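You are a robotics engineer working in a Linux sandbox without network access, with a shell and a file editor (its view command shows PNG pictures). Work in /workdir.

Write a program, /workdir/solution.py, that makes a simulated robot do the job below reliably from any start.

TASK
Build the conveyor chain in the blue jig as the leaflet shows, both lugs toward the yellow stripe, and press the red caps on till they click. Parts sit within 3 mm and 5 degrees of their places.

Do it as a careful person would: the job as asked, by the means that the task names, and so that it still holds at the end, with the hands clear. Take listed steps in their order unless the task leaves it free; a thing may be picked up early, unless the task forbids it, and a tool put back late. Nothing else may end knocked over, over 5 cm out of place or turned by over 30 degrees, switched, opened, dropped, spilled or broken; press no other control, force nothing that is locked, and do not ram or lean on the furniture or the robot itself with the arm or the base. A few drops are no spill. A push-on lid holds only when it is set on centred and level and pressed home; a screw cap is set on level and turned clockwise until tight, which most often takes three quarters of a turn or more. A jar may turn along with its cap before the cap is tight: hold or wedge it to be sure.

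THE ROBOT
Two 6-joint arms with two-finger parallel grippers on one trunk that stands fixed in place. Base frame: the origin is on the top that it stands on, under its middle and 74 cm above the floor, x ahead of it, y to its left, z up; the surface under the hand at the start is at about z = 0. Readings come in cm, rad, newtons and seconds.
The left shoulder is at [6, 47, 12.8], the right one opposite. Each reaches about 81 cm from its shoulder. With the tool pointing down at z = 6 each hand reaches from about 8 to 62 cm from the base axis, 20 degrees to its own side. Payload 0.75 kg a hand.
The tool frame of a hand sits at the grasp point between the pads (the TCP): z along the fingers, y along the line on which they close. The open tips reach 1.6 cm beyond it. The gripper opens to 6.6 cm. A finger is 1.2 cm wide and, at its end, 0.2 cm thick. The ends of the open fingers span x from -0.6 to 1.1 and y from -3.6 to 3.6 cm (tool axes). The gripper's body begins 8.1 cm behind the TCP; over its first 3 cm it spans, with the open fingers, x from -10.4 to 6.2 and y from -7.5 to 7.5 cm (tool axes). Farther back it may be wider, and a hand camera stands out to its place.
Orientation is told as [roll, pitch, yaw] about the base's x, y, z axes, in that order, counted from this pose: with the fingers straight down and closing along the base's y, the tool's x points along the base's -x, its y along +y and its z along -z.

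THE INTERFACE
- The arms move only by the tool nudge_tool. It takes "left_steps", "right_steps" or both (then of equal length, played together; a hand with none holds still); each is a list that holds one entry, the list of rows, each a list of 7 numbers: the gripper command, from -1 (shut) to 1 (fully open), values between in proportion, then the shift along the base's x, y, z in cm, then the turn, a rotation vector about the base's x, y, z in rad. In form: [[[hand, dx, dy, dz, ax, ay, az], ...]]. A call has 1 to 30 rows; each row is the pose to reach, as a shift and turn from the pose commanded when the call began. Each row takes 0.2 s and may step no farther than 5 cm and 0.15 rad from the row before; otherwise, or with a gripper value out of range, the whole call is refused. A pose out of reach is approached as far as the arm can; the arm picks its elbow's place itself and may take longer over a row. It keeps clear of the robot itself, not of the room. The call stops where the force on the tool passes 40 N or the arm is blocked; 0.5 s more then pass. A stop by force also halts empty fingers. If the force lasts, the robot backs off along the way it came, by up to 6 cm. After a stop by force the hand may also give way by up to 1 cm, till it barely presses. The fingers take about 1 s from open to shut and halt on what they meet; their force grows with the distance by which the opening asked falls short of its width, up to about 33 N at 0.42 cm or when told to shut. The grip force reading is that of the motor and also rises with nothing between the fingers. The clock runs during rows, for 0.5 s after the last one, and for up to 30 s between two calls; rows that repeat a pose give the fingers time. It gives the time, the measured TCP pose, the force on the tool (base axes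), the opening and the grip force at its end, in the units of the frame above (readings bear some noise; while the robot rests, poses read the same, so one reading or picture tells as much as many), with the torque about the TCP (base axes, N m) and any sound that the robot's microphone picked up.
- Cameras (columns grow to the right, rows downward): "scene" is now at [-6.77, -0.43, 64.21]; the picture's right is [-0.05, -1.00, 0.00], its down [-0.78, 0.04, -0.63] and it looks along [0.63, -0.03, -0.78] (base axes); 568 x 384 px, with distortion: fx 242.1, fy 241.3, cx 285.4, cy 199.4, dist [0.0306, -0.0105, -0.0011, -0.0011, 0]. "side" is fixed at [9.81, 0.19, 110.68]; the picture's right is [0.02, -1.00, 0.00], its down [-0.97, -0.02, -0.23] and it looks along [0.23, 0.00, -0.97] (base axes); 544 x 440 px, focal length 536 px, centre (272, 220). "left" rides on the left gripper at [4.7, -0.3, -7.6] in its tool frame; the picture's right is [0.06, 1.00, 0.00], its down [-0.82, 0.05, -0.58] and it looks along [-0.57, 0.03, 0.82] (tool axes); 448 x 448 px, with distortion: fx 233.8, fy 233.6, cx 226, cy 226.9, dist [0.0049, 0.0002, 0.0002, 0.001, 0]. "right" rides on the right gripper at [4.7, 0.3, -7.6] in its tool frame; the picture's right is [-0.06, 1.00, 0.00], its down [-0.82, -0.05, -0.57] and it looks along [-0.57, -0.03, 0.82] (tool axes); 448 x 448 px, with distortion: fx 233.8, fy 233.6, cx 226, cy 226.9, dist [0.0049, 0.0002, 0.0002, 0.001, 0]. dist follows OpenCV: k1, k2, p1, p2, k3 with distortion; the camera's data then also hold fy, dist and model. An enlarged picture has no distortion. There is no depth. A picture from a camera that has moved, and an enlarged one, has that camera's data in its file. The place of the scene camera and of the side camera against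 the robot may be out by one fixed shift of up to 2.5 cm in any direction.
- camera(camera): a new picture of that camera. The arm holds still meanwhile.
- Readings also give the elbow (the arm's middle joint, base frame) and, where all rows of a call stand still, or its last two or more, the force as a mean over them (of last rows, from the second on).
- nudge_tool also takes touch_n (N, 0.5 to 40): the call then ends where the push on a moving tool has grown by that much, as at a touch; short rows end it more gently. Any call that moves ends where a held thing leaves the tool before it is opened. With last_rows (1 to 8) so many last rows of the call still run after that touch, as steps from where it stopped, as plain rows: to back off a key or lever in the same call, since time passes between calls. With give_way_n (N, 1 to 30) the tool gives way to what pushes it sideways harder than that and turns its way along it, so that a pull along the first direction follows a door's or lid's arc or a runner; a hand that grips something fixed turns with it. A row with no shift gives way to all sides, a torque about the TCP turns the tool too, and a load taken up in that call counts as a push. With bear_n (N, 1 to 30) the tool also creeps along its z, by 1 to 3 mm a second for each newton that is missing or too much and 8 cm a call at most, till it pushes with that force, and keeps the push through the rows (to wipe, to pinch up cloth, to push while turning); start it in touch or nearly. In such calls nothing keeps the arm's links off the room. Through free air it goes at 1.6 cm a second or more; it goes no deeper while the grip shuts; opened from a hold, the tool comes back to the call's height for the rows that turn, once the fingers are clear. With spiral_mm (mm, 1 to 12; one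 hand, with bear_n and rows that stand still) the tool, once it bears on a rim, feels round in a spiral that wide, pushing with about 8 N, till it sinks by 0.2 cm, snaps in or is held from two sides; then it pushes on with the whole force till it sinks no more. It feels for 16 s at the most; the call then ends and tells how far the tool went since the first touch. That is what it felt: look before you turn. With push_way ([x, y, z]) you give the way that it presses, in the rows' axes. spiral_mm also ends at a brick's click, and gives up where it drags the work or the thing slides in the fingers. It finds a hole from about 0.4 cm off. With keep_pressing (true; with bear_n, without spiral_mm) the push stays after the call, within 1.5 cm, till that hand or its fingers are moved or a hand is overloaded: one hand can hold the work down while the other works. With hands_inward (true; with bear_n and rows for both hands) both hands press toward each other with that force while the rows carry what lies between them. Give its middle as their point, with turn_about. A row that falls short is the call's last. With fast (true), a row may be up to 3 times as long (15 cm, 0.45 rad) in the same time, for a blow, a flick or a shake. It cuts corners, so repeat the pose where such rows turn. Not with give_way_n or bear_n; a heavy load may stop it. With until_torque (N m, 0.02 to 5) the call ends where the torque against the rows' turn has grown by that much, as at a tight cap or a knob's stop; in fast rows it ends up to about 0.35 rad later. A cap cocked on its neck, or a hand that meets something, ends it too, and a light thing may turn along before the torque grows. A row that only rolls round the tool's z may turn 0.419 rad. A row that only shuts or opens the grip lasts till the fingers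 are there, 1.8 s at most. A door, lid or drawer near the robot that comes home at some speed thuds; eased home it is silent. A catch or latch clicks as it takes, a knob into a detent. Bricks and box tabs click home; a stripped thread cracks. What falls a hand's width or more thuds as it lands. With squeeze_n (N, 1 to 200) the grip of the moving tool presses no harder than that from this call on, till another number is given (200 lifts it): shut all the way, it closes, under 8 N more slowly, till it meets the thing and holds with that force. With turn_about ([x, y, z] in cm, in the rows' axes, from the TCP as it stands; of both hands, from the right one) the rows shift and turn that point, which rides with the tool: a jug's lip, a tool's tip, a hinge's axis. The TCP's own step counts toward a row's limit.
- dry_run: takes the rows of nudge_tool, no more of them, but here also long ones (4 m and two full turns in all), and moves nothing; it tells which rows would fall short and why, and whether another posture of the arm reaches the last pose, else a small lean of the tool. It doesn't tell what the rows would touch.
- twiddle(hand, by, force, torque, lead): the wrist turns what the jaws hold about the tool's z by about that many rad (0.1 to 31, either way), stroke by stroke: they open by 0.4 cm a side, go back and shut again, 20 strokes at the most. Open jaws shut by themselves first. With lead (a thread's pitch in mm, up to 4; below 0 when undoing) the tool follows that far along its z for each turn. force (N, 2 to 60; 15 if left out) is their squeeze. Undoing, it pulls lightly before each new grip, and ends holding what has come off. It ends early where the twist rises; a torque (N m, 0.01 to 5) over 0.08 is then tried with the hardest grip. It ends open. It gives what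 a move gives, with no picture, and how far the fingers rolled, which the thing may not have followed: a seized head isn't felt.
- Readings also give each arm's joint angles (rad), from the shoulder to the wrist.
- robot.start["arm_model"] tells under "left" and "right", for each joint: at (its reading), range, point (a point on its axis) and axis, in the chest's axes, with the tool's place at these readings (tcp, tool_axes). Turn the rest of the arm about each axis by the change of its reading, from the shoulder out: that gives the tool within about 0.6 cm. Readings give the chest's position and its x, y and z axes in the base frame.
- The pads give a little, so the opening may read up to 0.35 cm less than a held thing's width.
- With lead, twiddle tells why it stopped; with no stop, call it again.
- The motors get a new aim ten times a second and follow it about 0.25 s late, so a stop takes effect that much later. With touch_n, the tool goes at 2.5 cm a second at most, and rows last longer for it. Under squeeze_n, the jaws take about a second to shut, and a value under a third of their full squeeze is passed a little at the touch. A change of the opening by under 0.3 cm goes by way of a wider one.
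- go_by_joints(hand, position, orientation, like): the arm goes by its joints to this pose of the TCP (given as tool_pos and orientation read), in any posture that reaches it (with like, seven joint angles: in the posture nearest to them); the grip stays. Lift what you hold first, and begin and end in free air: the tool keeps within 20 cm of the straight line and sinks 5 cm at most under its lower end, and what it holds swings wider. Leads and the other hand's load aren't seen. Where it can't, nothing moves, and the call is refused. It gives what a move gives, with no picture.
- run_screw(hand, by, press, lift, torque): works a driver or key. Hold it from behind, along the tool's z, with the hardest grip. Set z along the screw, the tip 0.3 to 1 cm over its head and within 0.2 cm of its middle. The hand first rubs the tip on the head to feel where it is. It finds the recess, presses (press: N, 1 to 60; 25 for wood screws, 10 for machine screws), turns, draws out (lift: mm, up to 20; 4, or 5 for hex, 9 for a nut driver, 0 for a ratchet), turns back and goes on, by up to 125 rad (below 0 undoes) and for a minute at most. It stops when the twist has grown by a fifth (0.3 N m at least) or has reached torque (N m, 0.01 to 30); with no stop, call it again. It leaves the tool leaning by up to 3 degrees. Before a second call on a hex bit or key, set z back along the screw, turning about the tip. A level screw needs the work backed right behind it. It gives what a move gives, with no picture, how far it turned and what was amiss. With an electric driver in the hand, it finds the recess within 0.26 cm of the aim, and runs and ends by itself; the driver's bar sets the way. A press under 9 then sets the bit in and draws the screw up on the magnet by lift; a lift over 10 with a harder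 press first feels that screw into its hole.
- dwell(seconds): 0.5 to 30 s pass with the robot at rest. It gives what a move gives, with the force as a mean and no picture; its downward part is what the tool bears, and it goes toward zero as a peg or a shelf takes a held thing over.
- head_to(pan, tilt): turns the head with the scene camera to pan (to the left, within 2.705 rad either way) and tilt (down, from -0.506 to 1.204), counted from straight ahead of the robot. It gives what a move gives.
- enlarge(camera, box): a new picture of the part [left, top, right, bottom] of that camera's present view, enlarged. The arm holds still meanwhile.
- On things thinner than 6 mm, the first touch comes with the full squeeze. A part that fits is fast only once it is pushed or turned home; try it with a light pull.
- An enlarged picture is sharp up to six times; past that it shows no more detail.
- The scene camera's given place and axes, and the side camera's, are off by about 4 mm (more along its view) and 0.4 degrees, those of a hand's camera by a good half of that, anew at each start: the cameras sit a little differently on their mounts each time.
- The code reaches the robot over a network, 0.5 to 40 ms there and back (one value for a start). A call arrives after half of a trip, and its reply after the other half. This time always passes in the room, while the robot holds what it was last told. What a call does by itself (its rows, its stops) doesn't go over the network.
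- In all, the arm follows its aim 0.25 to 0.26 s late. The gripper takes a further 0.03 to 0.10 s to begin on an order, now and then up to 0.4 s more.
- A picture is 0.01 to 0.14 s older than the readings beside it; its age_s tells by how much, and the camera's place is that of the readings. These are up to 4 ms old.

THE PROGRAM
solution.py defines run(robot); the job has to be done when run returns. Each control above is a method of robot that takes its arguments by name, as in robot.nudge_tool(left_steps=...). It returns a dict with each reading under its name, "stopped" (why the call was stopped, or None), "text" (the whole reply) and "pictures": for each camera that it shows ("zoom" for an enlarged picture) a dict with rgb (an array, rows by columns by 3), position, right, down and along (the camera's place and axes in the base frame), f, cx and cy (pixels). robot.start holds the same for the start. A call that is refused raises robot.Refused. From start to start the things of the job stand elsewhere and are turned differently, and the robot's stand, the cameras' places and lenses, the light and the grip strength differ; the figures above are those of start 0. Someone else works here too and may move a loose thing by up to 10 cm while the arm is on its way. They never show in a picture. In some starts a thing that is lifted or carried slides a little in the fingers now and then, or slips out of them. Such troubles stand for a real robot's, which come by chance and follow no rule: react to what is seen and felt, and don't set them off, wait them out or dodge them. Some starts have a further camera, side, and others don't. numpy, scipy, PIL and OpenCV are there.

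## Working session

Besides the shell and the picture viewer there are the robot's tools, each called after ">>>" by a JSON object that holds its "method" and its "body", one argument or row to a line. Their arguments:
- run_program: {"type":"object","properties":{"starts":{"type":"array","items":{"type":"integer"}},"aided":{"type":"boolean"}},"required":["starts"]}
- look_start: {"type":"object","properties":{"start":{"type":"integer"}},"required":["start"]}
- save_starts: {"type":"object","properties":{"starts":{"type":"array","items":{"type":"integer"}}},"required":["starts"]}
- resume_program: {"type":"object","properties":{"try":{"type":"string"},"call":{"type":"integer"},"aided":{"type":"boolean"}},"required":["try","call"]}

Start 0 reads:
time: 0.0
left_tool_pos: [31.46, 16.08, 22.26]
left_orientation: [0.016, 0.016, -0.004]
left_contact_force: [0.2, -0.9, 0.2]
left_ft_torque: [0.04, 0.02, 0.0]
left_grip_width: 6.59
left_finger_force: 0.0
left_joint angles: [0.881, 0.154, 0.0, 1.393, 0.003, 1.616, 0.876]
left_elbow: [12.71, 38.88, 41.51]
right_tool_pos: [32.41, -13.66, 22.25]
right_orientation: [-0.017, 0.014, 0.007]
right_contact_force: [-0.3, 0.0, -0.7]
right_ft_torque: [0.02, -0.02, 0.05]
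right_grip_width: 6.59
right_finger_force: 0.1
right_joint angles: [0.901, 0.244, 0.0, 1.267, 0.002, 1.653, 0.894]
right_elbow: [14.12, -36.8, 40.49]
chest position: [-0.02, -0.02, 12.81]
chest axes: [[1.0, 0.0, 0.0], [0.0, 1.0, 0.0], [0.0, 0.0, 1.0]]
head pan, tilt: [-0.047, 0.894]
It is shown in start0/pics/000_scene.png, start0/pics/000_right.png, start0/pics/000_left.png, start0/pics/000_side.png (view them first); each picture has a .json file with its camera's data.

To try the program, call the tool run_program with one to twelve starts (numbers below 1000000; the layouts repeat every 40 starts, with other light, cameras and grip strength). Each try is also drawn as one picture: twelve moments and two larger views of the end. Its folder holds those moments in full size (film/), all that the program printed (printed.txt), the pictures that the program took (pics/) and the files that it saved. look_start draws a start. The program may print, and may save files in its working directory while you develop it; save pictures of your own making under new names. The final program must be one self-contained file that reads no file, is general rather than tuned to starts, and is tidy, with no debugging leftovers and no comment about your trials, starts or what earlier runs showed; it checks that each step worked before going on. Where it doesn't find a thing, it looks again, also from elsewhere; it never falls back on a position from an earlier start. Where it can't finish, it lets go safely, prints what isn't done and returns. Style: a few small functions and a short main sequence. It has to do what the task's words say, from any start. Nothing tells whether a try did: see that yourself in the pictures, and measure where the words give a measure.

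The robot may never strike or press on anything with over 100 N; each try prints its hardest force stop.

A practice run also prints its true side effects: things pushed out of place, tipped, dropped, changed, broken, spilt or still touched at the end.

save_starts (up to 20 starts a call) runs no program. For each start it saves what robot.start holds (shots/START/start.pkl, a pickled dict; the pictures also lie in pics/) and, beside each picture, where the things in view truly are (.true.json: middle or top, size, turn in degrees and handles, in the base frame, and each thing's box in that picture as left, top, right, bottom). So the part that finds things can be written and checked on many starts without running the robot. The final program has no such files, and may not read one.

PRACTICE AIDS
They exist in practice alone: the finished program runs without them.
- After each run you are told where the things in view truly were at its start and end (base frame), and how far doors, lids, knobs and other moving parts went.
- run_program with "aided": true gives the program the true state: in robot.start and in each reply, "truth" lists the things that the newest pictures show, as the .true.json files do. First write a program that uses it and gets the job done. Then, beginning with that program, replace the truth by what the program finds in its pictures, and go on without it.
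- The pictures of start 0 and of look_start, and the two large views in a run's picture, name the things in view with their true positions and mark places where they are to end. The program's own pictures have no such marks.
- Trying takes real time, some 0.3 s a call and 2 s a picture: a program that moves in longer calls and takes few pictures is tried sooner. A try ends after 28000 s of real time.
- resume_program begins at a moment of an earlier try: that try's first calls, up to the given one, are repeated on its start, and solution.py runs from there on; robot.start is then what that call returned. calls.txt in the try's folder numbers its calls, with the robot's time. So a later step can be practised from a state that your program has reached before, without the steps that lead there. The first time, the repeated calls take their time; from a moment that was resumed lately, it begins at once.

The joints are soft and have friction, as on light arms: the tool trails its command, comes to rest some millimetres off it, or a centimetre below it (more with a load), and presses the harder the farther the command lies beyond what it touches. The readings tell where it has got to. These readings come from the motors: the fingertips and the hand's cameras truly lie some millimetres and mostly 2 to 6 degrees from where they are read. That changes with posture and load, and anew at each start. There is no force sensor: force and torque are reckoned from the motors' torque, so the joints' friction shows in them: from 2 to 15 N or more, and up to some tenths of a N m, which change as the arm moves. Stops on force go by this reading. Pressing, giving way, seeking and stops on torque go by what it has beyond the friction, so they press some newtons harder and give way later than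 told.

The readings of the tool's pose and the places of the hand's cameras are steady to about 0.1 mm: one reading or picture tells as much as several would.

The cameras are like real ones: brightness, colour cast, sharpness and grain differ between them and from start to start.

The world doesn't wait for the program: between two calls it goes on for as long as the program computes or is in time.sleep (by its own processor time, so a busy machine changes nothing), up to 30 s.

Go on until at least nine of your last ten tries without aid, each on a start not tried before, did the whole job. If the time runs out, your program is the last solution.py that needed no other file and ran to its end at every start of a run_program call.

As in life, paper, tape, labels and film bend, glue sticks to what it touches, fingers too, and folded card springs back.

```bash
cd /workdir; ls -laR . | head -50; for f in start0/pics/*.json; do echo $f; cat $f; echo; done; nproc; free -g; python3 -V; pip list 2>/dev/null | head -80
```

```text
.:
total 16
drwxr-xr-x  4 agent agent 4096 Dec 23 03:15 .
drwxr-xr-x 22 root  root  4096 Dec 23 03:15 ..
drwxr-xr-x  2 agent agent 4096 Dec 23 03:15 pics
drwxr-xr-x  3 agent agent 4096 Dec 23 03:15 start0

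./pics:
total 8
drwxr-xr-x 2 agent agent 4096 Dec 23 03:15 .
drwxr-xr-x 4 agent agent 4096 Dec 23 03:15 ..

./start0:
total 12
drwxr-xr-x 3 agent agent 4096 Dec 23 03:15 .
drwxr-xr-x 4 agent agent 4096 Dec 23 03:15 ..
drwxr-xr-x 2 agent agent 4096 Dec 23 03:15 pics

./start0/pics:
total 1220
drwxr-xr-x 2 agent agent   4096 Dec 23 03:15 .
drwxr-xr-x 3 agent agent   4096 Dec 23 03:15 ..
-rw-r--r-- 1 agent agent    269 Jan  1  1970 000_left.json
-rw-r--r-- 1 agent agent 261215 Jan  1  1970 000_left.png
-rw-r--r-- 1 agent agent    272 Jan  1  1970 000_right.json
-rw-r--r-- 1 agent agent 283919 Jan  1  1970 000_right.png
-rw-r--r-- 1 agent agent    275 Jan  1  1970 000_scene.json
-rw-r--r-- 1 agent agent 328418 Jan  1  1970 000_scene.png
-rw-r--r-- 1 agent agent    194 Jan  1  1970 000_side.json
-rw-r--r-- 1 agent agent 342143 Jan  1  1970 000_side.png
start0/pics/000_left.json
{"position": [26.81, 15.65, 29.91], "right": [-0.0554, 0.9983, 0.0161], "down": [0.825, 0.0367, 0.564], "along": [0.5625, 0.0446, -0.8256], "f": 233.8, "cx": 226.0, "cy": 226.9, "fy": 233.6, "dist": [0.0049, 0.0002, 0.0002, 0.001, 0], "model": "radial", "age_s": 0.026}
start0/pics/000_right.json
{"position": [27.74, -13.3, 29.82], "right": [0.0534, 0.9984, -0.0183], "down": [0.8244, -0.0337, 0.565], "along": [0.5635, -0.0452, -0.8249], "f": 233.8, "cx": 226.0, "cy": 226.9, "fy": 233.6, "dist": [0.0049, 0.0002, 0.0002, 0.001, 0], "model": "radial", "age_s": 0.023}
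start0/pics/000_scene.json
{"position": [-6.77, -0.43, 64.21], "right": [-0.0476, -0.9989, 0.0], "down": [-0.778, 0.0371, -0.6272], "along": [0.6265, -0.0299, -0.7789], "f": 242.1, "cx": 285.4, "cy": 199.4, "fy": 241.3, "dist": [0.0306, -0.0105, -0.0011, -0.0011, 0], "model": "radial", "age_s": 0.017}
start0/pics/000_side.json
{"position": [9.81, 0.19, 110.68], "right": [0.0179, -0.9998, 0.0], "down": [-0.9724, -0.0174, -0.2326], "along": [0.2326, 0.0042, -0.9726], "f": 536.2, "cx": 272.0, "cy": 220.0, "age_s": 0.024}
2
               total        used        free      shared  buff/cache   available
Mem:               3           0           3           0           0           3
Swap:              0           0           0
Python 3.13.15
```

View /workdir/start0/pics/000_scene.png

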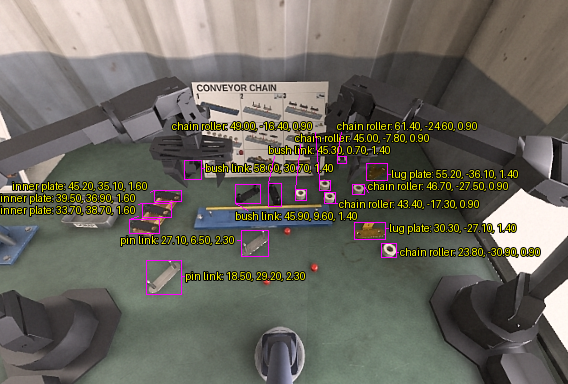

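View /workdir/start0/pics/000_side.png

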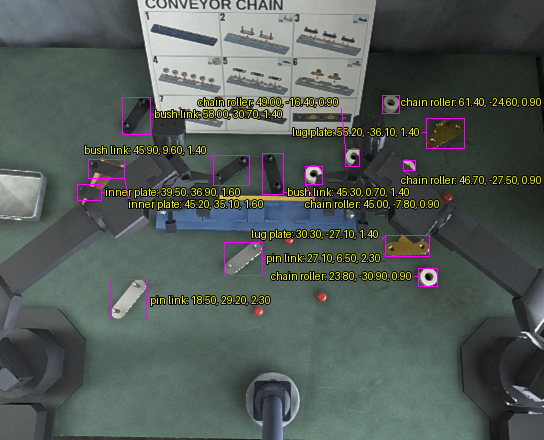

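View /workdir/start0/pics/000_left.png

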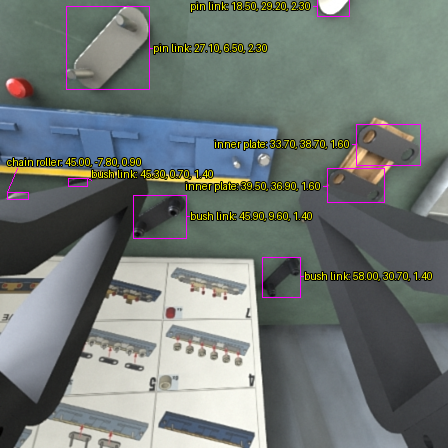

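View /workdir/start0/pics/000_right.png

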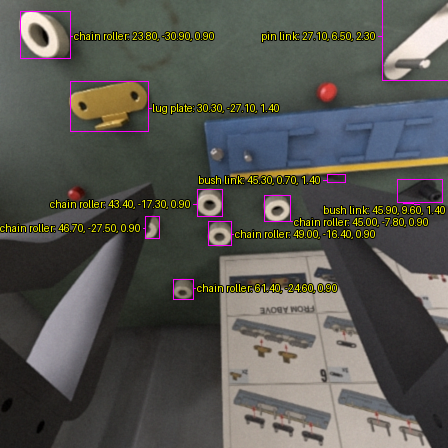

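>>> {"method": "save_starts", "body": {
  "starts": [0,1,2,3,4,5,6,7,8,9,10,11,12,13,14,15,16,17,18,19]
}}

```text
shots/0: start.pkl, pics/000_scene.true.json, pics/000_right.true.json, pics/000_left.true.json, pics/000_side.true.json
shots/1: start.pkl, pics/000_scene.true.json, pics/000_right.true.json, pics/000_left.true.json, pics/000_side.true.json
shots/2: start.pkl, pics/000_scene.true.json, pics/000_right.true.json, pics/000_left.true.json, pics/000_side.true.json
shots/3: start.pkl, pics/000_scene.true.json, pics/000_right.true.json, pics/000_left.true.json, pics/000_side.true.json
shots/4: start.pkl, pics/000_scene.true.json, pics/000_right.true.json, pics/000_left.true.json, pics/000_side.true.json
shots/5: start.pkl, pics/000_scene.true.json, pics/000_right.true.json, pics/000_left.true.json, pics/000_side.true.json
shots/6: start.pkl, pics/000_scene.true.json, pics/000_right.true.json, pics/000_left.true.json, pics/000_side.true.json
shots/7: start.pkl, pics/000_scene.true.json, pics/000_right.true.json, pics/000_left.true.json, pics/000_side.true.json
shots/8: start.pkl, pics/000_scene.true.json, pics/000_right.true.json, pics/000_left.true.json, pics/000_side.true.json
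shots/9: start.pkl, pics/000_scene.true.json, pics/000_right.true.json, pics/000_left.true.json, pics/000_side.true.json
shots/10: start.pkl, pics/000_scene.true.json, pics/000_right.true.json, pics/000_left.true.json, pics/000_side.true.json
shots/11: start.pkl, pics/000_scene.true.json, pics/000_right.true.json, pics/000_left.true.json, pics/000_side.true.json
shots/12: start.pkl, pics/000_scene.true.json, pics/000_right.true.json, pics/000_left.true.json, pics/000_side.true.json
shots/13: start.pkl, pics/000_scene.true.json, pics/000_right.true.json, pics/000_left.true.json, pics/000_side.true.json
shots/14: start.pkl, pics/000_scene.true.json, pics/000_right.true.json, pics/000_left.true.json, pics/000_side.true.json
shots/15: start.pkl, pics/000_scene.true.json, pics/000_right.true.json, pics/000_left.true.json, pics/000_side.true.json
shots/16: start.pkl, pics/000_scene.true.json, pics/000_right.true.json, pics/000_left.true.json, pics/000_side.true.json
shots/17: start.pkl, pics/000_scene.true.json, pics/000_right.true.json, pics/000_left.true.json, pics/000_side.true.json
shots/18: start.pkl, pics/000_scene.true.json, pics/000_right.true.json, pics/000_left.true.json, pics/000_side.true.json
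shots/19: start.pkl, pics/000_scene.true.json, pics/000_right.true.json, pics/000_left.true.json, pics/000_side.true.json
```

```bash
cd /workdir; ls shots shots/0 shots/0/pics; cat shots/0/pics/*side.true.json; python3 -c "
import pickle
d=pickle.load(open('shots/0/start.pkl','rb'))
for k,v in d.items():
    if k!='pictures': print(k,':',v)
print({k:{a:(b if a!='rgb' else b.shape) for a,b in v.items()} for k,v in d['pictures'].items()})
"; python3 -c "import numpy, scipy, cv2, PIL; print(numpy.__version__, scipy.__version__, cv2.__version__, PIL.__version__)"; python3 -c "import torch" ; python3 -c "import sklearn"; python3 -c "import matplotlib"; which gcc g++ cc
```

```text
shots:
0
1
10
11
12
13
14
15
16
17
18
19
2
3
4
5
6
7
8
9

shots/0:
pics
start.pkl

shots/0/pics:
000_left.json
000_left.png
000_left.true.json
000_right.json
000_right.png
000_right.true.json
000_scene.json
000_scene.png
000_scene.true.json
000_side.json
000_side.png
000_side.true.json
{"time_s": 0.0, "things": [{"name": "pin link", "centre": [27.1, 6.5, 2.3], "size": [9.1, 2.8, 4.5], "yaw": 130.0, "tilt": 0, "foot_top_z": [0.0, 4.5], "box": [224, 242, 262, 275]}, {"name": "lug plate", "centre": [30.3, -27.1, 1.4], "size": [9.1, 3.8, 2.7], "yaw": -86.0, "tilt": 0, "foot_top_z": [0.0, 2.7], "box": [385, 235, 429, 256]}, {"name": "pin link", "centre": [18.5, 29.2, 2.3], "size": [9.1, 2.8, 4.5], "yaw": 144.0, "tilt": 0, "foot_top_z": [0.0, 4.5], "box": [111, 279, 146, 319]}, {"name": "lug plate", "centre": [55.2, -36.1, 1.4], "size": [9.1, 3.8, 2.7], "yaw": -59.0, "tilt": 0, "foot_top_z": [0.0, 2.7], "box": [426, 118, 464, 148]}, {"name": "bush link", "centre": [58.0, 30.7, 1.4], "size": [9.1, 2.8, 2.7], "yaw": 152.0, "tilt": 0, "foot_top_z": [0.0, 2.7], "box": [122, 97, 150, 134]}, {"name": "inner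 plate", "centre": [33.7, 38.7, 1.6], "size": [9.1, 2.8, 0.4], "yaw": -106.0, "tilt": 0, "foot_top_z": [1.4, 1.8]}, {"name": "bush link", "centre": [45.9, 9.6, 1.4], "size": [9.1, 2.8, 2.7], "yaw": -53.0, "tilt": 0, "foot_top_z": [0.0, 2.7], "box": [213, 155, 249, 185]}, {"name": "inner plate", "centre": [39.5, 36.9, 1.6], "size": [9.1, 2.8, 0.4], "yaw": -109.0, "tilt": 0, "foot_top_z": [1.4, 1.8], "box": [77, 184, 101, 200]}, {"name": "bush link", "centre": [45.3, 0.7, 1.4], "size": [9.1, 2.8, 2.7], "yaw": 16.0, "tilt": 0, "foot_top_z": [0.0, 2.7], "box": [262, 153, 283, 194]}, {"name": "inner plate", "centre": [45.2, 35.1, 1.6], "size": [9.1, 2.8, 0.4], "yaw": -106.0, "tilt": 0, "foot_top_z": [1.4, 1.8], "box": [88, 159, 124, 178]}, {"name": "chain roller", "centre": [43.4, -17.3, 0.9], "size": [3.4, 3.4, 1.9], "yaw": 3.0, "tilt": 0, "foot_top_z": [0.0, 1.9]}, {"name": "chain roller", "centre": [23.8, -30.9, 0.9], "size": [3.4, 3.4, 1.9], "yaw": -7.0, "tilt": 0, "foot_top_z": [0.0, 1.9], "box": [418, 268, 437, 286]}, {"name": "chain roller", "centre": [46.7, -27.5, 0.9], "size": [3.4, 3.4, 1.9], "yaw": 107.0, "tilt": 0, "foot_top_z": [0.0, 1.9], "box": [403, 160, 415, 170]}, {"name": "chain roller", "centre": [45.0, -7.8, 0.9], "size": [3.4, 3.4, 1.9], "yaw": 4.0, "tilt": 0, "foot_top_z": [0.0, 1.9], "box": [305, 166, 322, 184]}, {"name": "chain roller", "centre": [61.4, -24.6, 0.9], "size": [3.4, 3.4, 1.9], "yaw": 150.0, "tilt": 0, "foot_top_z": [0.0, 1.9], "box": [382, 95, 399, 113]}, {"name": "chain roller", "centre": [49.0, -16.4, 0.9], "size": [3.4, 3.4, 1.9], "yaw": 80.0, "tilt": 0, "foot_top_z": [0.0, 1.9], "box": [345, 149, 359, 166]}]}stopped : None
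text : time: 0.0
left_tool_pos: [31.46, 16.08, 22.26]
left_orientation: [0.016, 0.016, -0.004]
left_contact_force: [0.2, -0.9, 0.2]
left_ft_torque: [0.04, 0.02, 0.0]
left_grip_width: 6.59
left_finger_force: 0.0
left_joint angles: [0.881, 0.154, 0.0, 1.393, 0.003, 1.616, 0.876]
left_elbow: [12.71, 38.88, 41.51]
right_tool_pos: [32.41, -13.66, 22.25]
right_orientation: [-0.017, 0.014, 0.007]
right_contact_force: [-0.3, 0.0, -0.7]
right_ft_torque: [0.02, -0.02, 0.05]
right_grip_width: 6.59
right_finger_force: 0.1
right_joint angles: [0.901, 0.244, 0.0, 1.267, 0.002, 1.653, 0.894]
right_elbow: [14.12, -36.8, 40.49]
chest position: [-0.02, -0.02, 12.81]
chest axes: [[1.0, 0.0, 0.0], [0.0, 1.0, 0.0], [0.0, 0.0, 1.0]]
head pan, tilt: [-0.047, 0.894]
time : 0.0
left_tool_pos : [31.46, 16.08, 22.26]
left_orientation : [0.016, 0.016, -0.004]
left_contact_force : [0.2, -0.9, 0.2]
left_ft_torque : [0.04, 0.02, 0.0]
left_grip_width : 6.59
left_finger_force : 0.0
left_joint angles : [0.881, 0.154, 0.0, 1.393, 0.003, 1.616, 0.876]
left_elbow : [12.71, 38.88, 41.51]
right_tool_pos : [32.41, -13.66, 22.25]
right_orientation : [-0.017, 0.014, 0.007]
right_contact_force : [-0.3, 0.0, -0.7]
right_ft_torque : [0.02, -0.02, 0.05]
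right_grip_width : 6.59
right_finger_force : 0.1
right_joint angles : [0.901, 0.244, 0.0, 1.267, 0.002, 1.653, 0.894]
right_elbow : [14.12, -36.8, 40.49]
chest position : [-0.02, -0.02, 12.81]
chest axes : [[1.0, 0.0, 0.0], [0.0, 1.0, 0.0], [0.0, 0.0, 1.0]]
head pan, tilt : [-0.047, 0.894]
arm_model : {'left': {'at': [0.88052, 0.15359, 0.0, 1.39312, 0.00297, 1.61652, 0.87598], 'range': [[-3.05433, 3.05433], [-1.81514, 1.22173], [0.0, 0.0], [0.03491, 3.10669], [-3.05433, 3.05433], [-1.8326, 2.19911], [-3.05433, 3.05433]], 'point': [[6.0, 47.0, -4.8], [6.0, 47.0, 0.0], [6.0, 47.0, 0.0], [12.67, 38.92, 28.74], [25.4, 23.5, 29.22], [31.77, 15.79, 29.46], [31.6, 15.95, 18.99]], 'axis': [[0.0, 0.0, -1.0], [0.7711, 0.6367, 0.0], [0.0, 0.0, 0.0], [0.7711, 0.6367, 0.0], [-0.6365, 0.7709, -0.0241], [0.7712, 0.6366, -0.0029], [0.016, -0.0149, 0.9998]], 'slides': [False, False, False, False, False, False, False], 'tcp': [31.45, 16.09, 9.49], 'tool_axes': [[-0.9999, 0.0039, 0.0153], [0.0041, 0.9999, 0.0148], [-0.0152, 0.0149, -0.9998]]}, 'right': {'at': [0.90042, 0.24487, 0.0, 1.26781, 0.00087, 1.65248, 0.89308], 'range': [[-3.05433, 3.05433], [-1.81514, 1.22173], [0.0, 0.0], [0.03491, 3.10669], [-3.05433, 3.05433], [-1.8326, 2.19911], [-3.05433, 3.05433]], 'point': [[6.0, -47.0, -4.8], [6.0, -47.0, 0.0], [6.0, -47.0, 0.0], [14.11, -36.77, 27.66], [26.51, -21.13, 28.83], [32.71, -13.3, 29.41], [32.55, -13.49, 18.94]], 'axis': [[0.0, 0.0, 1.0], [-0.7836, 0.6212, 0.0], [0.0, 0.0, 0.0], [-0.7836, 0.6212, 0.0], [0.6202, 0.7823, 0.0581], [-0.7837, 0.6212, 0.001], [-0.0154, -0.0178, -0.9997]], 'slides': [False, False, False, False, False, False, False], 'tcp': [32.41, -13.66, 9.44], 'tool_axes': [[-0.9999, -0.0066, 0.0147], [-0.0068, 0.9998, -0.0177], [-0.0146, -0.0178, -0.9997]]}}
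{'scene': {'position': array([-6.77, -0.43, 64.21]), 'right': array([-0.0476, -0.9989,  0.    ]), 'down': array([-0.778 ,  0.0371, -0.6272]), 'along': array([ 0.6265, -0.0299, -0.7789]), 'f': 242.1, 'cx': 285.4, 'cy': 199.4, 'fy': 241.3, 'dist': array([ 0.0306, -0.0105, -0.0011, -0.0011,  0.    ]), 'model': 'radial', 'age_s': 0.017, 'rgb': (384, 568, 3)}, 'right': {'position': array([ 27.74, -13.3 ,  29.82]), 'right': array([ 0.0534,  0.9984, -0.0183]), 'down': array([ 0.8244, -0.0337,  0.565 ]), 'along': array([ 0.5635, -0.0452, -0.8249]), 'f': 233.8, 'cx': 226.0, 'cy': 226.9, 'fy': 233.6, 'dist': array([0.0049, 0.0002, 0.0002, 0.001 , 0.    ]), 'model': 'radial', 'age_s': 0.023, 'rgb': (448, 448, 3)}, 'left': {'position': array([26.81, 15.65, 29.91]), 'right': array([-0.0554,  0.9983,  0.0161]), 'down': array([0.825 , 0.0367, 0.564 ]), 'along': array([ 0.5625,  0.0446, -0.8256]), 'f': 233.8, 'cx': 226.0, 'cy': 226.9, 'fy': 233.6, 'dist': array([0.0049, 0.0002, 0.0002, 0.001 , 0.    ]), 'model': 'radial', 'age_s': 0.026, 'rgb': (448, 448, 3)}, 'side': {'position': array([  9.81,   0.19, 110.68]), 'right': array([ 0.0179, -0.9998,  0.    ]), 'down': array([-0.9724, -0.0174, -0.2326]), 'along': array([ 0.2326,  0.0042, -0.9726]), 'f': 536.2, 'cx': 272.0, 'cy': 220.0, 'age_s': 0.024, 'rgb': (440, 544, 3)}}
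2.3.5 1.16.1 4.12.0 12.3.0Traceback (most recent call last):
  File "<string>", line 1, in <module>
    import torch
ModuleNotFoundError: No module named 'torch'
Traceback (most recent call last):
  File "<string>", line 1, in <module>
    import sklearn
ModuleNotFoundError: No module named 'sklearn'
Traceback (most recent call last):
  File "<string>", line 1, in <module>
    import matplotlib
ModuleNotFoundError: No module named 'matplotlib'
which: no gcc in (/usr/local/sbin:/usr/local/bin:/usr/sbin:/usr/bin:/sbin:/bin)
which: no g++ in (/usr/local/sbin:/usr/local/bin:/usr/sbin:/usr/bin:/sbin:/bin)
which: no cc in (/usr/local/sbin:/usr/local/bin:/usr/sbin:/usr/bin:/sbin:/bin)
```

```bash
cd /workdir; cat > solution.py <<'EOF'
import numpy as np, pickle
from PIL import Image
def run(robot):
    print(robot.start.get('truth'))
    rows=lambda d:[[[1,d[0]*k/6,d[1]*k/6,d[2]*k/6,0,0,0] for k in range(1,7)]]
    r=robot.nudge_tool(left_steps=rows([-10,20,10]),right_steps=rows([-10,-20,10]))
    print(r['text']); print(r.keys()); print(r['pictures'].keys())
    r=robot.camera(camera='scene'); print(r['text']); print(r.get('truth'))
    r=robot.camera(camera='side')
    for box in ([185,75,335,185],[190,88,265,138],[260,88,335,138],[190,115,265,165],[260,115,335,165],[190,135,265,185],[260,135,335,185],[185,185,345,245],[185,190,265,240],[260,190,340,240],[110,180,200,245]):
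        r=robot.enlarge(camera='scene',box=box)
        print(r['text'], {k:{a:(b if a!='rgb' else b.shape) for a,b in v.items()} for k,v in r['pictures'].items()})
    for box in ([135,0,385,135],[150,170,260,250],[260,170,370,250]):
        r=robot.enlarge(camera='side',box=box)
EOF
```

```text
(no output)
```

>>> {"method": "run_program", "body": {
  "starts": [0],
  "aided": true
}}

```text
start 0: the program ran to its end; ended at 2 s after 17 calls; force stops 0; side effects: none; picture: runs/002_start0/film.png
truly, at the start (base frame, cm): pin link middle [27.1, 6.5, 2.3], turned 130.0 degrees; lug plate middle [30.3, -27.1, 1.4], turned -86.0 degrees; pin link middle [18.5, 29.2, 2.3], turned 144.0 degrees; lug plate middle [55.2, -36.1, 1.4], turned -59.0 degrees; bush link middle [58.0, 30.7, 1.4], turned 152.0 degrees; inner plate middle [33.7, 38.7, 1.6], turned -106.0 degrees; bush link middle [45.9, 9.6, 1.4], turned -53.0 degrees; inner plate middle [39.5, 36.9, 1.6], turned -109.0 degrees; bush link middle [45.3, 0.7, 1.4], turned 16.0 degrees; inner plate middle [45.2, 35.1, 1.6], turned -106.0 degrees; chain roller middle [43.4, -17.3, 0.9], turned 3.0 degrees; chain roller middle [23.8, -30.9, 0.9], turned -7.0 degrees; chain roller middle [46.7, -27.5, 0.9], turned 107.0 degrees; chain roller middle [45.0, -7.8, 0.9], turned 4.0 degrees; chain roller middle [61.4, -24.6, 0.9], turned 150.0 degrees; chain roller middle [49.0, -16.4, 0.9], turned 80.0 degrees
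truly, at the end (base frame, cm): pin link middle [27.1, 6.5, 2.3], turned 130.0 degrees; lug plate middle [30.3, -27.1, 1.4], turned -86.0 degrees; pin link middle [18.5, 29.2, 2.3], turned 144.0 degrees; lug plate middle [55.2, -36.1, 1.4], turned -59.0 degrees; bush link middle [58.0, 30.7, 1.4], turned 152.0 degrees; inner plate middle [33.7, 38.7, 1.6], turned -106.0 degrees; bush link middle [45.9, 9.6, 1.4], turned -53.0 degrees; inner plate middle [39.5, 36.9, 1.6], turned -109.0 degrees; bush link middle [45.3, 0.7, 1.4], turned 16.0 degrees; inner plate middle [45.2, 35.1, 1.6], turned -106.0 degrees; chain roller middle [43.4, -17.3, 0.9], turned 3.0 degrees; chain roller middle [23.8, -30.9, 0.9], turned -7.0 degrees; chain roller middle [46.7, -27.5, 0.9], turned 107.0 degrees; chain roller middle [45.0, -7.8, 0.9], turned 4.0 degrees; chain roller middle [61.4, -24.6, 0.9], turned 150.0 degrees; chain roller middle [49.0, -16.4, 0.9], turned 80.0 degrees
rgb': (383, 568, 3)}}
7.62 times; it has an f, cx and cy of its own {'zoom': {'position': array([-6.77, -0.44, 64.21]), 'right': array([-0.0476, -0.9989,  0.    ]), 'down': array([-0.778 ,  0.0371, -0.6272]), 'along': array([ 0.6265, -0.0299, -0.7789]), 'f': 1846.0, 'cx': 722.3, 'cy': 643.0, 'age_s': 0.019, 'rgb': (383, 568, 3)}}
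7.58 times; it has an f, cx and cy of its own {'zoom': {'position': array([-6.77, -0.44, 64.21]), 'right': array([-0.0476, -0.9989,  0.    ]), 'down': array([-0.778 ,  0.0371, -0.6272]), 'along': array([ 0.6265, -0.0299, -0.7789]), 'f': 1835.9, 'cx': 192.2, 'cy': 641.4, 'age_s': 0.026, 'rgb': (383, 568, 3)}}
7.62 times; it has an f, cx and cy of its own {'zoom': {'position': array([-6.77, -0.44, 64.21]), 'right': array([-0.0476, -0.9989,  0.    ]), 'down': array([-0.778 ,  0.0371, -0.6272]), 'along': array([ 0.6265, -0.0299, -0.7789]), 'f': 1846.0, 'cx': 722.9, 'cy': 491.4, 'age_s': 0.022, 'rgb': (383, 568, 3)}}
7.58 times; it has an f, cx and cy of its own {'zoom': {'position': array([-6.77, -0.44, 64.21]), 'right': array([-0.0476, -0.9989,  0.    ]), 'down': array([-0.778 ,  0.0371, -0.6272]), 'along': array([ 0.6265, -0.0299, -0.7789]), 'f': 1835.9, 'cx': 192.2, 'cy': 490.4, 'age_s': 0.019, 'rgb': (383, 568, 3)}}
3.57 times; it has an f, cx and cy of its own {'zoom': {'position': array([-6.77, -0.44, 64.21]), 'right': array([-0.0476, -0.9989,  0.    ]), 'down': array([-0.778 ,  0.0371, -0.6272]), 'along': array([ 0.6265, -0.0299, -0.7789]), 'f': 863.4, 'cx': 355.7, 'cy': 135.6, 'age_s': 0.026, 'rgb': (383, 568, 3)}}
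7.15 times; it has an f, cx and cy of its own {'zoom': {'position': array([-6.77, -0.44, 64.21]), 'right': array([-0.0476, -0.9989,  0.    ]), 'down': array([-0.778 ,  0.0371, -0.6272]), 'along': array([ 0.6265, -0.0299, -0.7789]), 'f': 1731.2, 'cx': 713.2, 'cy': 79.2, 'age_s': 0.046, 'rgb': (383, 568, 3)}}
7.11 times; it has an f, cx and cy of its own {'zoom': {'position': array([-6.77, -0.44, 64.21]), 'right': array([-0.0476, -0.9989,  0.    ]), 'down': array([-0.778 ,  0.0371, -0.6272]), 'along': array([ 0.6265, -0.0299, -0.7789]), 'f': 1720.5, 'cx': 180.0, 'cy': 80.2, 'age_s': 0.019, 'rgb': (383, 568, 3)}}
5.90 times; it has an f, cx and cy of its own {'zoom': {'position': array([-6.77, -0.44, 64.21]), 'right': array([-0.0476, -0.9989,  0.    ]), 'down': array([-0.778 ,  0.0371, -0.6272]), 'along': array([ 0.6265, -0.0299, -0.7789]), 'f': 1427.4, 'cx': 1043.7, 'cy': 114.0, 'age_s': 0.049, 'rgb': (383, 568, 3)}}
```

```bash
cd /workdir; ls runs/002_start0 runs/002_start0/*/; head -c 6000 runs/002_start0/printed.txt; cat runs/002_start0/calls.txt | cut -c1-200
```

```text
runs/002_start0:
calls.txt
film
film.png
pics
printed.txt
solution.py

runs/002_start0/film/:
00_0s.png
01_0s.png
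02_0s.png
03_2s.png
04_2s.png
05_2s.png
06_2s.png
07_2s.png
08_2s.png
09_2s.png
10_2s.png
11_2s.png

runs/002_start0/pics/:
000_left.json
000_left.png
000_right.json
000_right.png
000_scene.json
000_scene.png
000_side.json
000_side.png
002_scene.json
002_scene.png
003_side.json
003_side.png
004_zoom.json
004_zoom.png
005_zoom.json
005_zoom.png
006_zoom.json
006_zoom.png
007_zoom.json
007_zoom.png
008_zoom.json
008_zoom.png
009_zoom.json
009_zoom.png
010_zoom.json
010_zoom.png
011_zoom.json
011_zoom.png
012_zoom.json
012_zoom.png
013_zoom.json
013_zoom.png
014_zoom.json
014_zoom.png
015_zoom.json
015_zoom.png
016_zoom.json
016_zoom.png
017_zoom.json
017_zoom.png
[{'name': 'pin link', 'centre': [27.1, 6.5, 2.3], 'size': [9.1, 2.8, 4.5], 'yaw': 130.0, 'tilt': 0, 'foot_top_z': [0.0, 4.5]}, {'name': 'lug plate', 'centre': [30.3, -27.1, 1.4], 'size': [9.1, 3.8, 2.7], 'yaw': -86.0, 'tilt': 0, 'foot_top_z': [0.0, 2.7]}, {'name': 'pin link', 'centre': [18.5, 29.2, 2.3], 'size': [9.1, 2.8, 4.5], 'yaw': 144.0, 'tilt': 0, 'foot_top_z': [0.0, 4.5]}, {'name': 'lug plate', 'centre': [55.2, -36.1, 1.4], 'size': [9.1, 3.8, 2.7], 'yaw': -59.0, 'tilt': 0, 'foot_top_z': [0.0, 2.7]}, {'name': 'bush link', 'centre': [58.0, 30.7, 1.4], 'size': [9.1, 2.8, 2.7], 'yaw': 152.0, 'tilt': 0, 'foot_top_z': [0.0, 2.7]}, {'name': 'inner plate', 'centre': [33.7, 38.7, 1.6], 'size': [9.1, 2.8, 0.4], 'yaw': -106.0, 'tilt': 0, 'foot_top_z': [1.4, 1.8]}, {'name': 'bush link', 'centre': [45.9, 9.6, 1.4], 'size': [9.1, 2.8, 2.7], 'yaw': -53.0, 'tilt': 0, 'foot_top_z': [0.0, 2.7]}, {'name': 'inner plate', 'centre': [39.5, 36.9, 1.6], 'size': [9.1, 2.8, 0.4], 'yaw': -109.0, 'tilt': 0, 'foot_top_z': [1.4, 1.8]}, {'name': 'bush link', 'centre': [45.3, 0.7, 1.4], 'size': [9.1, 2.8, 2.7], 'yaw': 16.0, 'tilt': 0, 'foot_top_z':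 [0.0, 2.7]}, {'name': 'inner plate', 'centre': [45.2, 35.1, 1.6], 'size': [9.1, 2.8, 0.4], 'yaw': -106.0, 'tilt': 0, 'foot_top_z': [1.4, 1.8]}, {'name': 'chain roller', 'centre': [43.4, -17.3, 0.9], 'size': [3.4, 3.4, 1.9], 'yaw': 3.0, 'tilt': 0, 'foot_top_z': [0.0, 1.9]}, {'name': 'chain roller', 'centre': [23.8, -30.9, 0.9], 'size': [3.4, 3.4, 1.9], 'yaw': -7.0, 'tilt': 0, 'foot_top_z': [0.0, 1.9]}, {'name': 'chain roller', 'centre': [46.7, -27.5, 0.9], 'size': [3.4, 3.4, 1.9], 'yaw': 107.0, 'tilt': 0, 'foot_top_z': [0.0, 1.9]}, {'name': 'chain roller', 'centre': [45.0, -7.8, 0.9], 'size': [3.4, 3.4, 1.9], 'yaw': 4.0, 'tilt': 0, 'foot_top_z': [0.0, 1.9]}, {'name': 'chain roller', 'centre': [61.4, -24.6, 0.9], 'size': [3.4, 3.4, 1.9], 'yaw': 150.0, 'tilt': 0, 'foot_top_z': [0.0, 1.9]}, {'name': 'chain roller', 'centre': [49.0, -16.4, 0.9], 'size': [3.4, 3.4, 1.9], 'yaw': 80.0, 'tilt': 0, 'foot_top_z': [0.0, 1.9]}]
time: 1.8
left_tool_pos: [21.64, 35.74, 32.87]
left_orientation: [0.0, 0.005, -0.005]
left_contact_force: [1.0, -3.1, 3.7]
left_ft_torque: [-0.06, -0.01, 0.02]
left_grip_width: 6.59
left_finger_force: 0.2
left_joint angles: [0.621, -0.483, 0.0, 1.688, 0.003, 1.941, 0.616]
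left_elbow: [-1.0, 52.0, 42.11]
right_tool_pos: [22.53, -33.35, 32.93]
right_orientation: [-0.005, 0.003, 0.007]
right_contact_force: [2.5, 3.4, 4.5]
right_ft_torque: [0.09, -0.03, -0.07]
right_grip_width: 6.59
right_finger_force: 0.0
right_joint angles: [0.691, -0.415, 0.0, 1.637, -0.002, 1.925, 0.682]
right_elbow: [0.89, -51.19, 42.7]
left joints allow a turn about the tool's z of: [3.665, -2.443]
right joints allow a turn about the tool's z of: [2.269, -3.665]
chest position: [-0.02, -0.02, 12.81]
chest axes: [[1.0, 0.0, 0.0], [0.0, 1.0, 0.0], [0.0, 0.0, 1.0]]
head pan, tilt: [-0.047, 0.894]
dict_keys(['stopped', 'text', 'time', 'left_tool_pos', 'left_orientation', 'left_contact_force', 'left_ft_torque', 'left_grip_width', 'left_finger_force', 'left_joint angles', 'left_elbow', 'right_tool_pos', 'right_orientation', 'right_contact_force', 'right_ft_torque', 'right_grip_width', 'right_finger_force', 'right_joint angles', 'right_elbow', "left joints allow a turn about the tool's z of", "right joints allow a turn about the tool's z of", 'chest position', 'chest axes', 'head pan, tilt', 'truth', 'pictures'])
dict_keys([])
taken
[{'name': 'pin link', 'centre': [27.1, 6.5, 2.3], 'size': [9.1, 2.8, 4.5], 'yaw': 130.0, 'tilt': 0, 'foot_top_z': [0.0, 4.5]}, {'name': 'lug plate', 'centre': [30.3, -27.1, 1.4], 'size': [9.1, 3.8, 2.7], 'yaw': -86.0, 'tilt': 0, 'foot_top_z': [0.0, 2.7]}, {'name': 'pin link', 'centre': [18.5, 29.2, 2.3], 'size': [9.1, 2.8, 4.5], 'yaw': 144.0, 'tilt': 0, 'foot_top_z': [0.0, 4.5]}, {'name': 'lug plate', 'centre': [55.2, -36.1, 1.4], 'size': [9.1, 3.8, 2.7], 'yaw': -59.0, 'tilt': 0, 'foot_top_z': [0.0, 2.7]}, {'name': 'bush link', 'centre': [58.0, 30.7, 1.4], 'size': [9.1, 2.8, 2.7], 'yaw': 152.0, 'tilt': 0, 'foot_top_z': [0.0, 2.7]}, {'name': 'inner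 plate', 'centre': [33.7, 38.7, 1.6], 'size': [9.1, 2.8, 0.4], 'yaw': -106.0, 'tilt': 0, 'foot_top_z': [1.4, 1.8]}, {'name': 'bush link', 'centre': [45.9, 9.6, 1.4], 'size': [9.1, 2.8, 2.7], 'yaw': -53.0, 'tilt': 0, 'foot_top_z': [0.0, 2.7]}, {'name': 'inner plate', 'centre': [39.5, 36.9, 1.6], 'size': [9.1, 2.8, 0.4], 'yaw': -109.0, 'tilt': 0, 'foot_top_z': [1.4, 1.8]}, {'name': 'bush link', 'centre': [45.3, 0.7, 1.4], 'size': [9.1, 2.8, 2.7], 'yaw': 16.0, 'tilt': 0, 'foot_top_z': [0.0, 2.7]}, {'name': 'inner plate', 'centre': [45.2, 35.1, 1.6], 'size': [9.1, 2.8, 0.4], 'yaw': -106.0, 'tilt': 0, 'foot_top_z': [1.4, 1.8]}, {'name': 'chain roller', 'centre': [43.4, -17.3, 0.9], 'size': [3.4, 3.4, 1.9], 'yaw': 3.0, 'tilt': 0, 'foot_top_z': [0.0, 1.9]}, {'name': 'chain roller', 'centre': [23.8, -30.9, 0.9], 'size': [3.4, 3.4, 1.9], 'yaw': -7.0, 'tilt': 0, 'foot_top_z': [0.0, 1.9]}, {'name': 'chain roller', 'centre': [46.7, -27.5, 0.9], 'size': [3.4, 3.4, 1.9], 'yaw': 107.0, 'tilt': 0, 'foot_top_z': [0.0, 1.9]}, {'name': 'chain roller', 'centre': [45.0, -7.8, 0.9], 'size': [3.4, 3.4, 1.9], 'yaw': 4.0, 'tilt': 0, 'foot_top_z': [0.0, 1.9]}, {'name': 'chain roller', 'centre': [61.4, -24.6, 0.9], 'size': [3.4, 3.4, 1.9], 'yaw': 150.0, 'tilt': 0, 'foot_top_z': [0.0, 1.9]}, {'name': 'chain roller', 'centre': [49.0, -16.4, 0.9], 'size': [3.4, 3.4, 1.9], 'yaw': 80.0, 'tilt': 0, 'foot_top_z': [0.0, 1.9]}]
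3.50 times; it has an f, cx and cy of its own {'zoom': {'position': array([-6.77, -0.44, 64.21]), 'right': array([-0.0476, -0.9989,  0.    ]), 'down': array([-0.778 ,  0.0371, -0.6272]), 'along': array([ 0.6265, -0.0299, -0.7789]), 'f': 848.1, 'cx': 371.8, 'cy': 433.0, 'age_s': 0.029, 'rgb': (383, 568, 3)}}
7.62 times; it has an f, cx and cy of its own {'zoom': {'position': array([-6.77, -0.44, 64.21]), 'right': array([-0.0476, -0.9989,1 1.8 s nudge_tool
2 1.8 s camera
3 1.8 s camera
4 1.9 s enlarge
5 1.9 s enlarge
6 1.9 s enlarge
7 1.9 s enlarge
8 2.0 s enlarge
9 2.0 s enlarge
10 2.0 s enlarge
11 2.1 s enlarge
12 2.1 s enlarge
13 2.1 s enlarge
14 2.2 s enlarge
15 2.2 s enlarge
16 2.2 s enlarge
17 2.3 s enlarge
```

View /workdir/runs/002_start0/film.png

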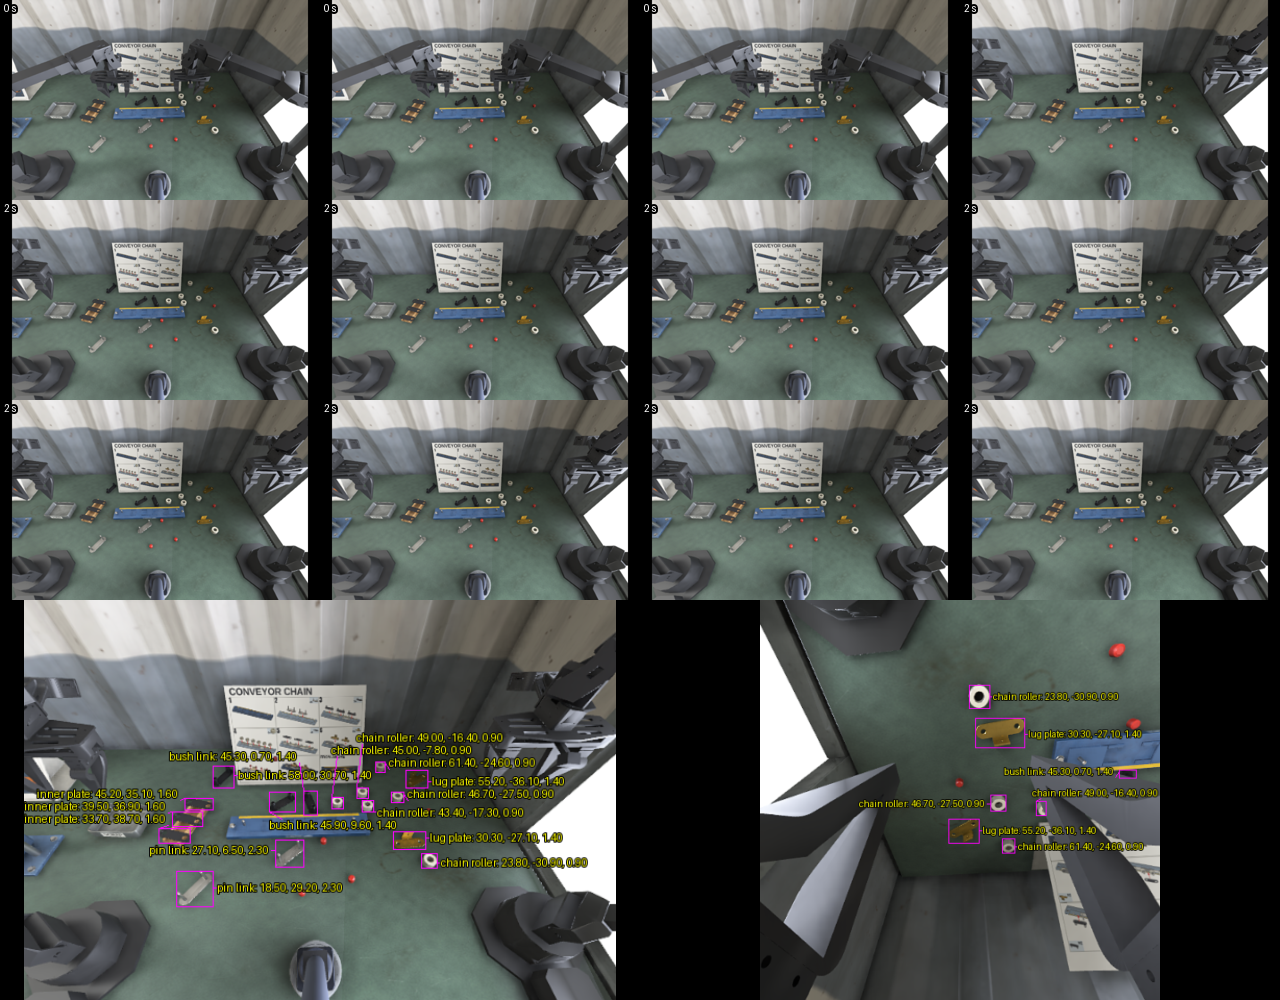

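```bash
cd /workdir; mkdir -p tools view; cat > tools/mont.py <<'EOF'
import sys
from PIL import Image, ImageDraw
def mont(files, out, cols=2, scale=1.0):
    ims=[Image.open(f).convert('RGB') for f in files]
    w=max(i.width for i in ims); h=max(i.height for i in ims)
    w=int(w*scale);h=int(h*scale)
    rows=(len(ims)+cols-1)//cols
    M=Image.new('RGB',(w*cols,h*rows))
    for k,(i,f) in enumerate(zip(ims,files)):
        i=i.resize((int(i.width*scale),int(i.height*scale)),Image.LANCZOS)
        ImageDraw.Draw(i).text((2,2),'/'.join(f.split('/')[-3:])[-34:],fill=(255,255,0))
        M.paste(i,((k%cols)*w,(k//cols)*h))
    M.save(out)
if __name__=='__main__':
    mont(sys.argv[4:],sys.argv[1],int(sys.argv[2]),float(sys.argv[3]))
EOF
P=runs/002_start0/pics; python3 tools/mont.py view/a.png 2 1.3 $P/00[5-9]_zoom.png $P/010_zoom.png;  python3 tools/mont.py view/b.png 2 1.2 $P/01[2-7]_zoom.png
```

```text
(no output)
```

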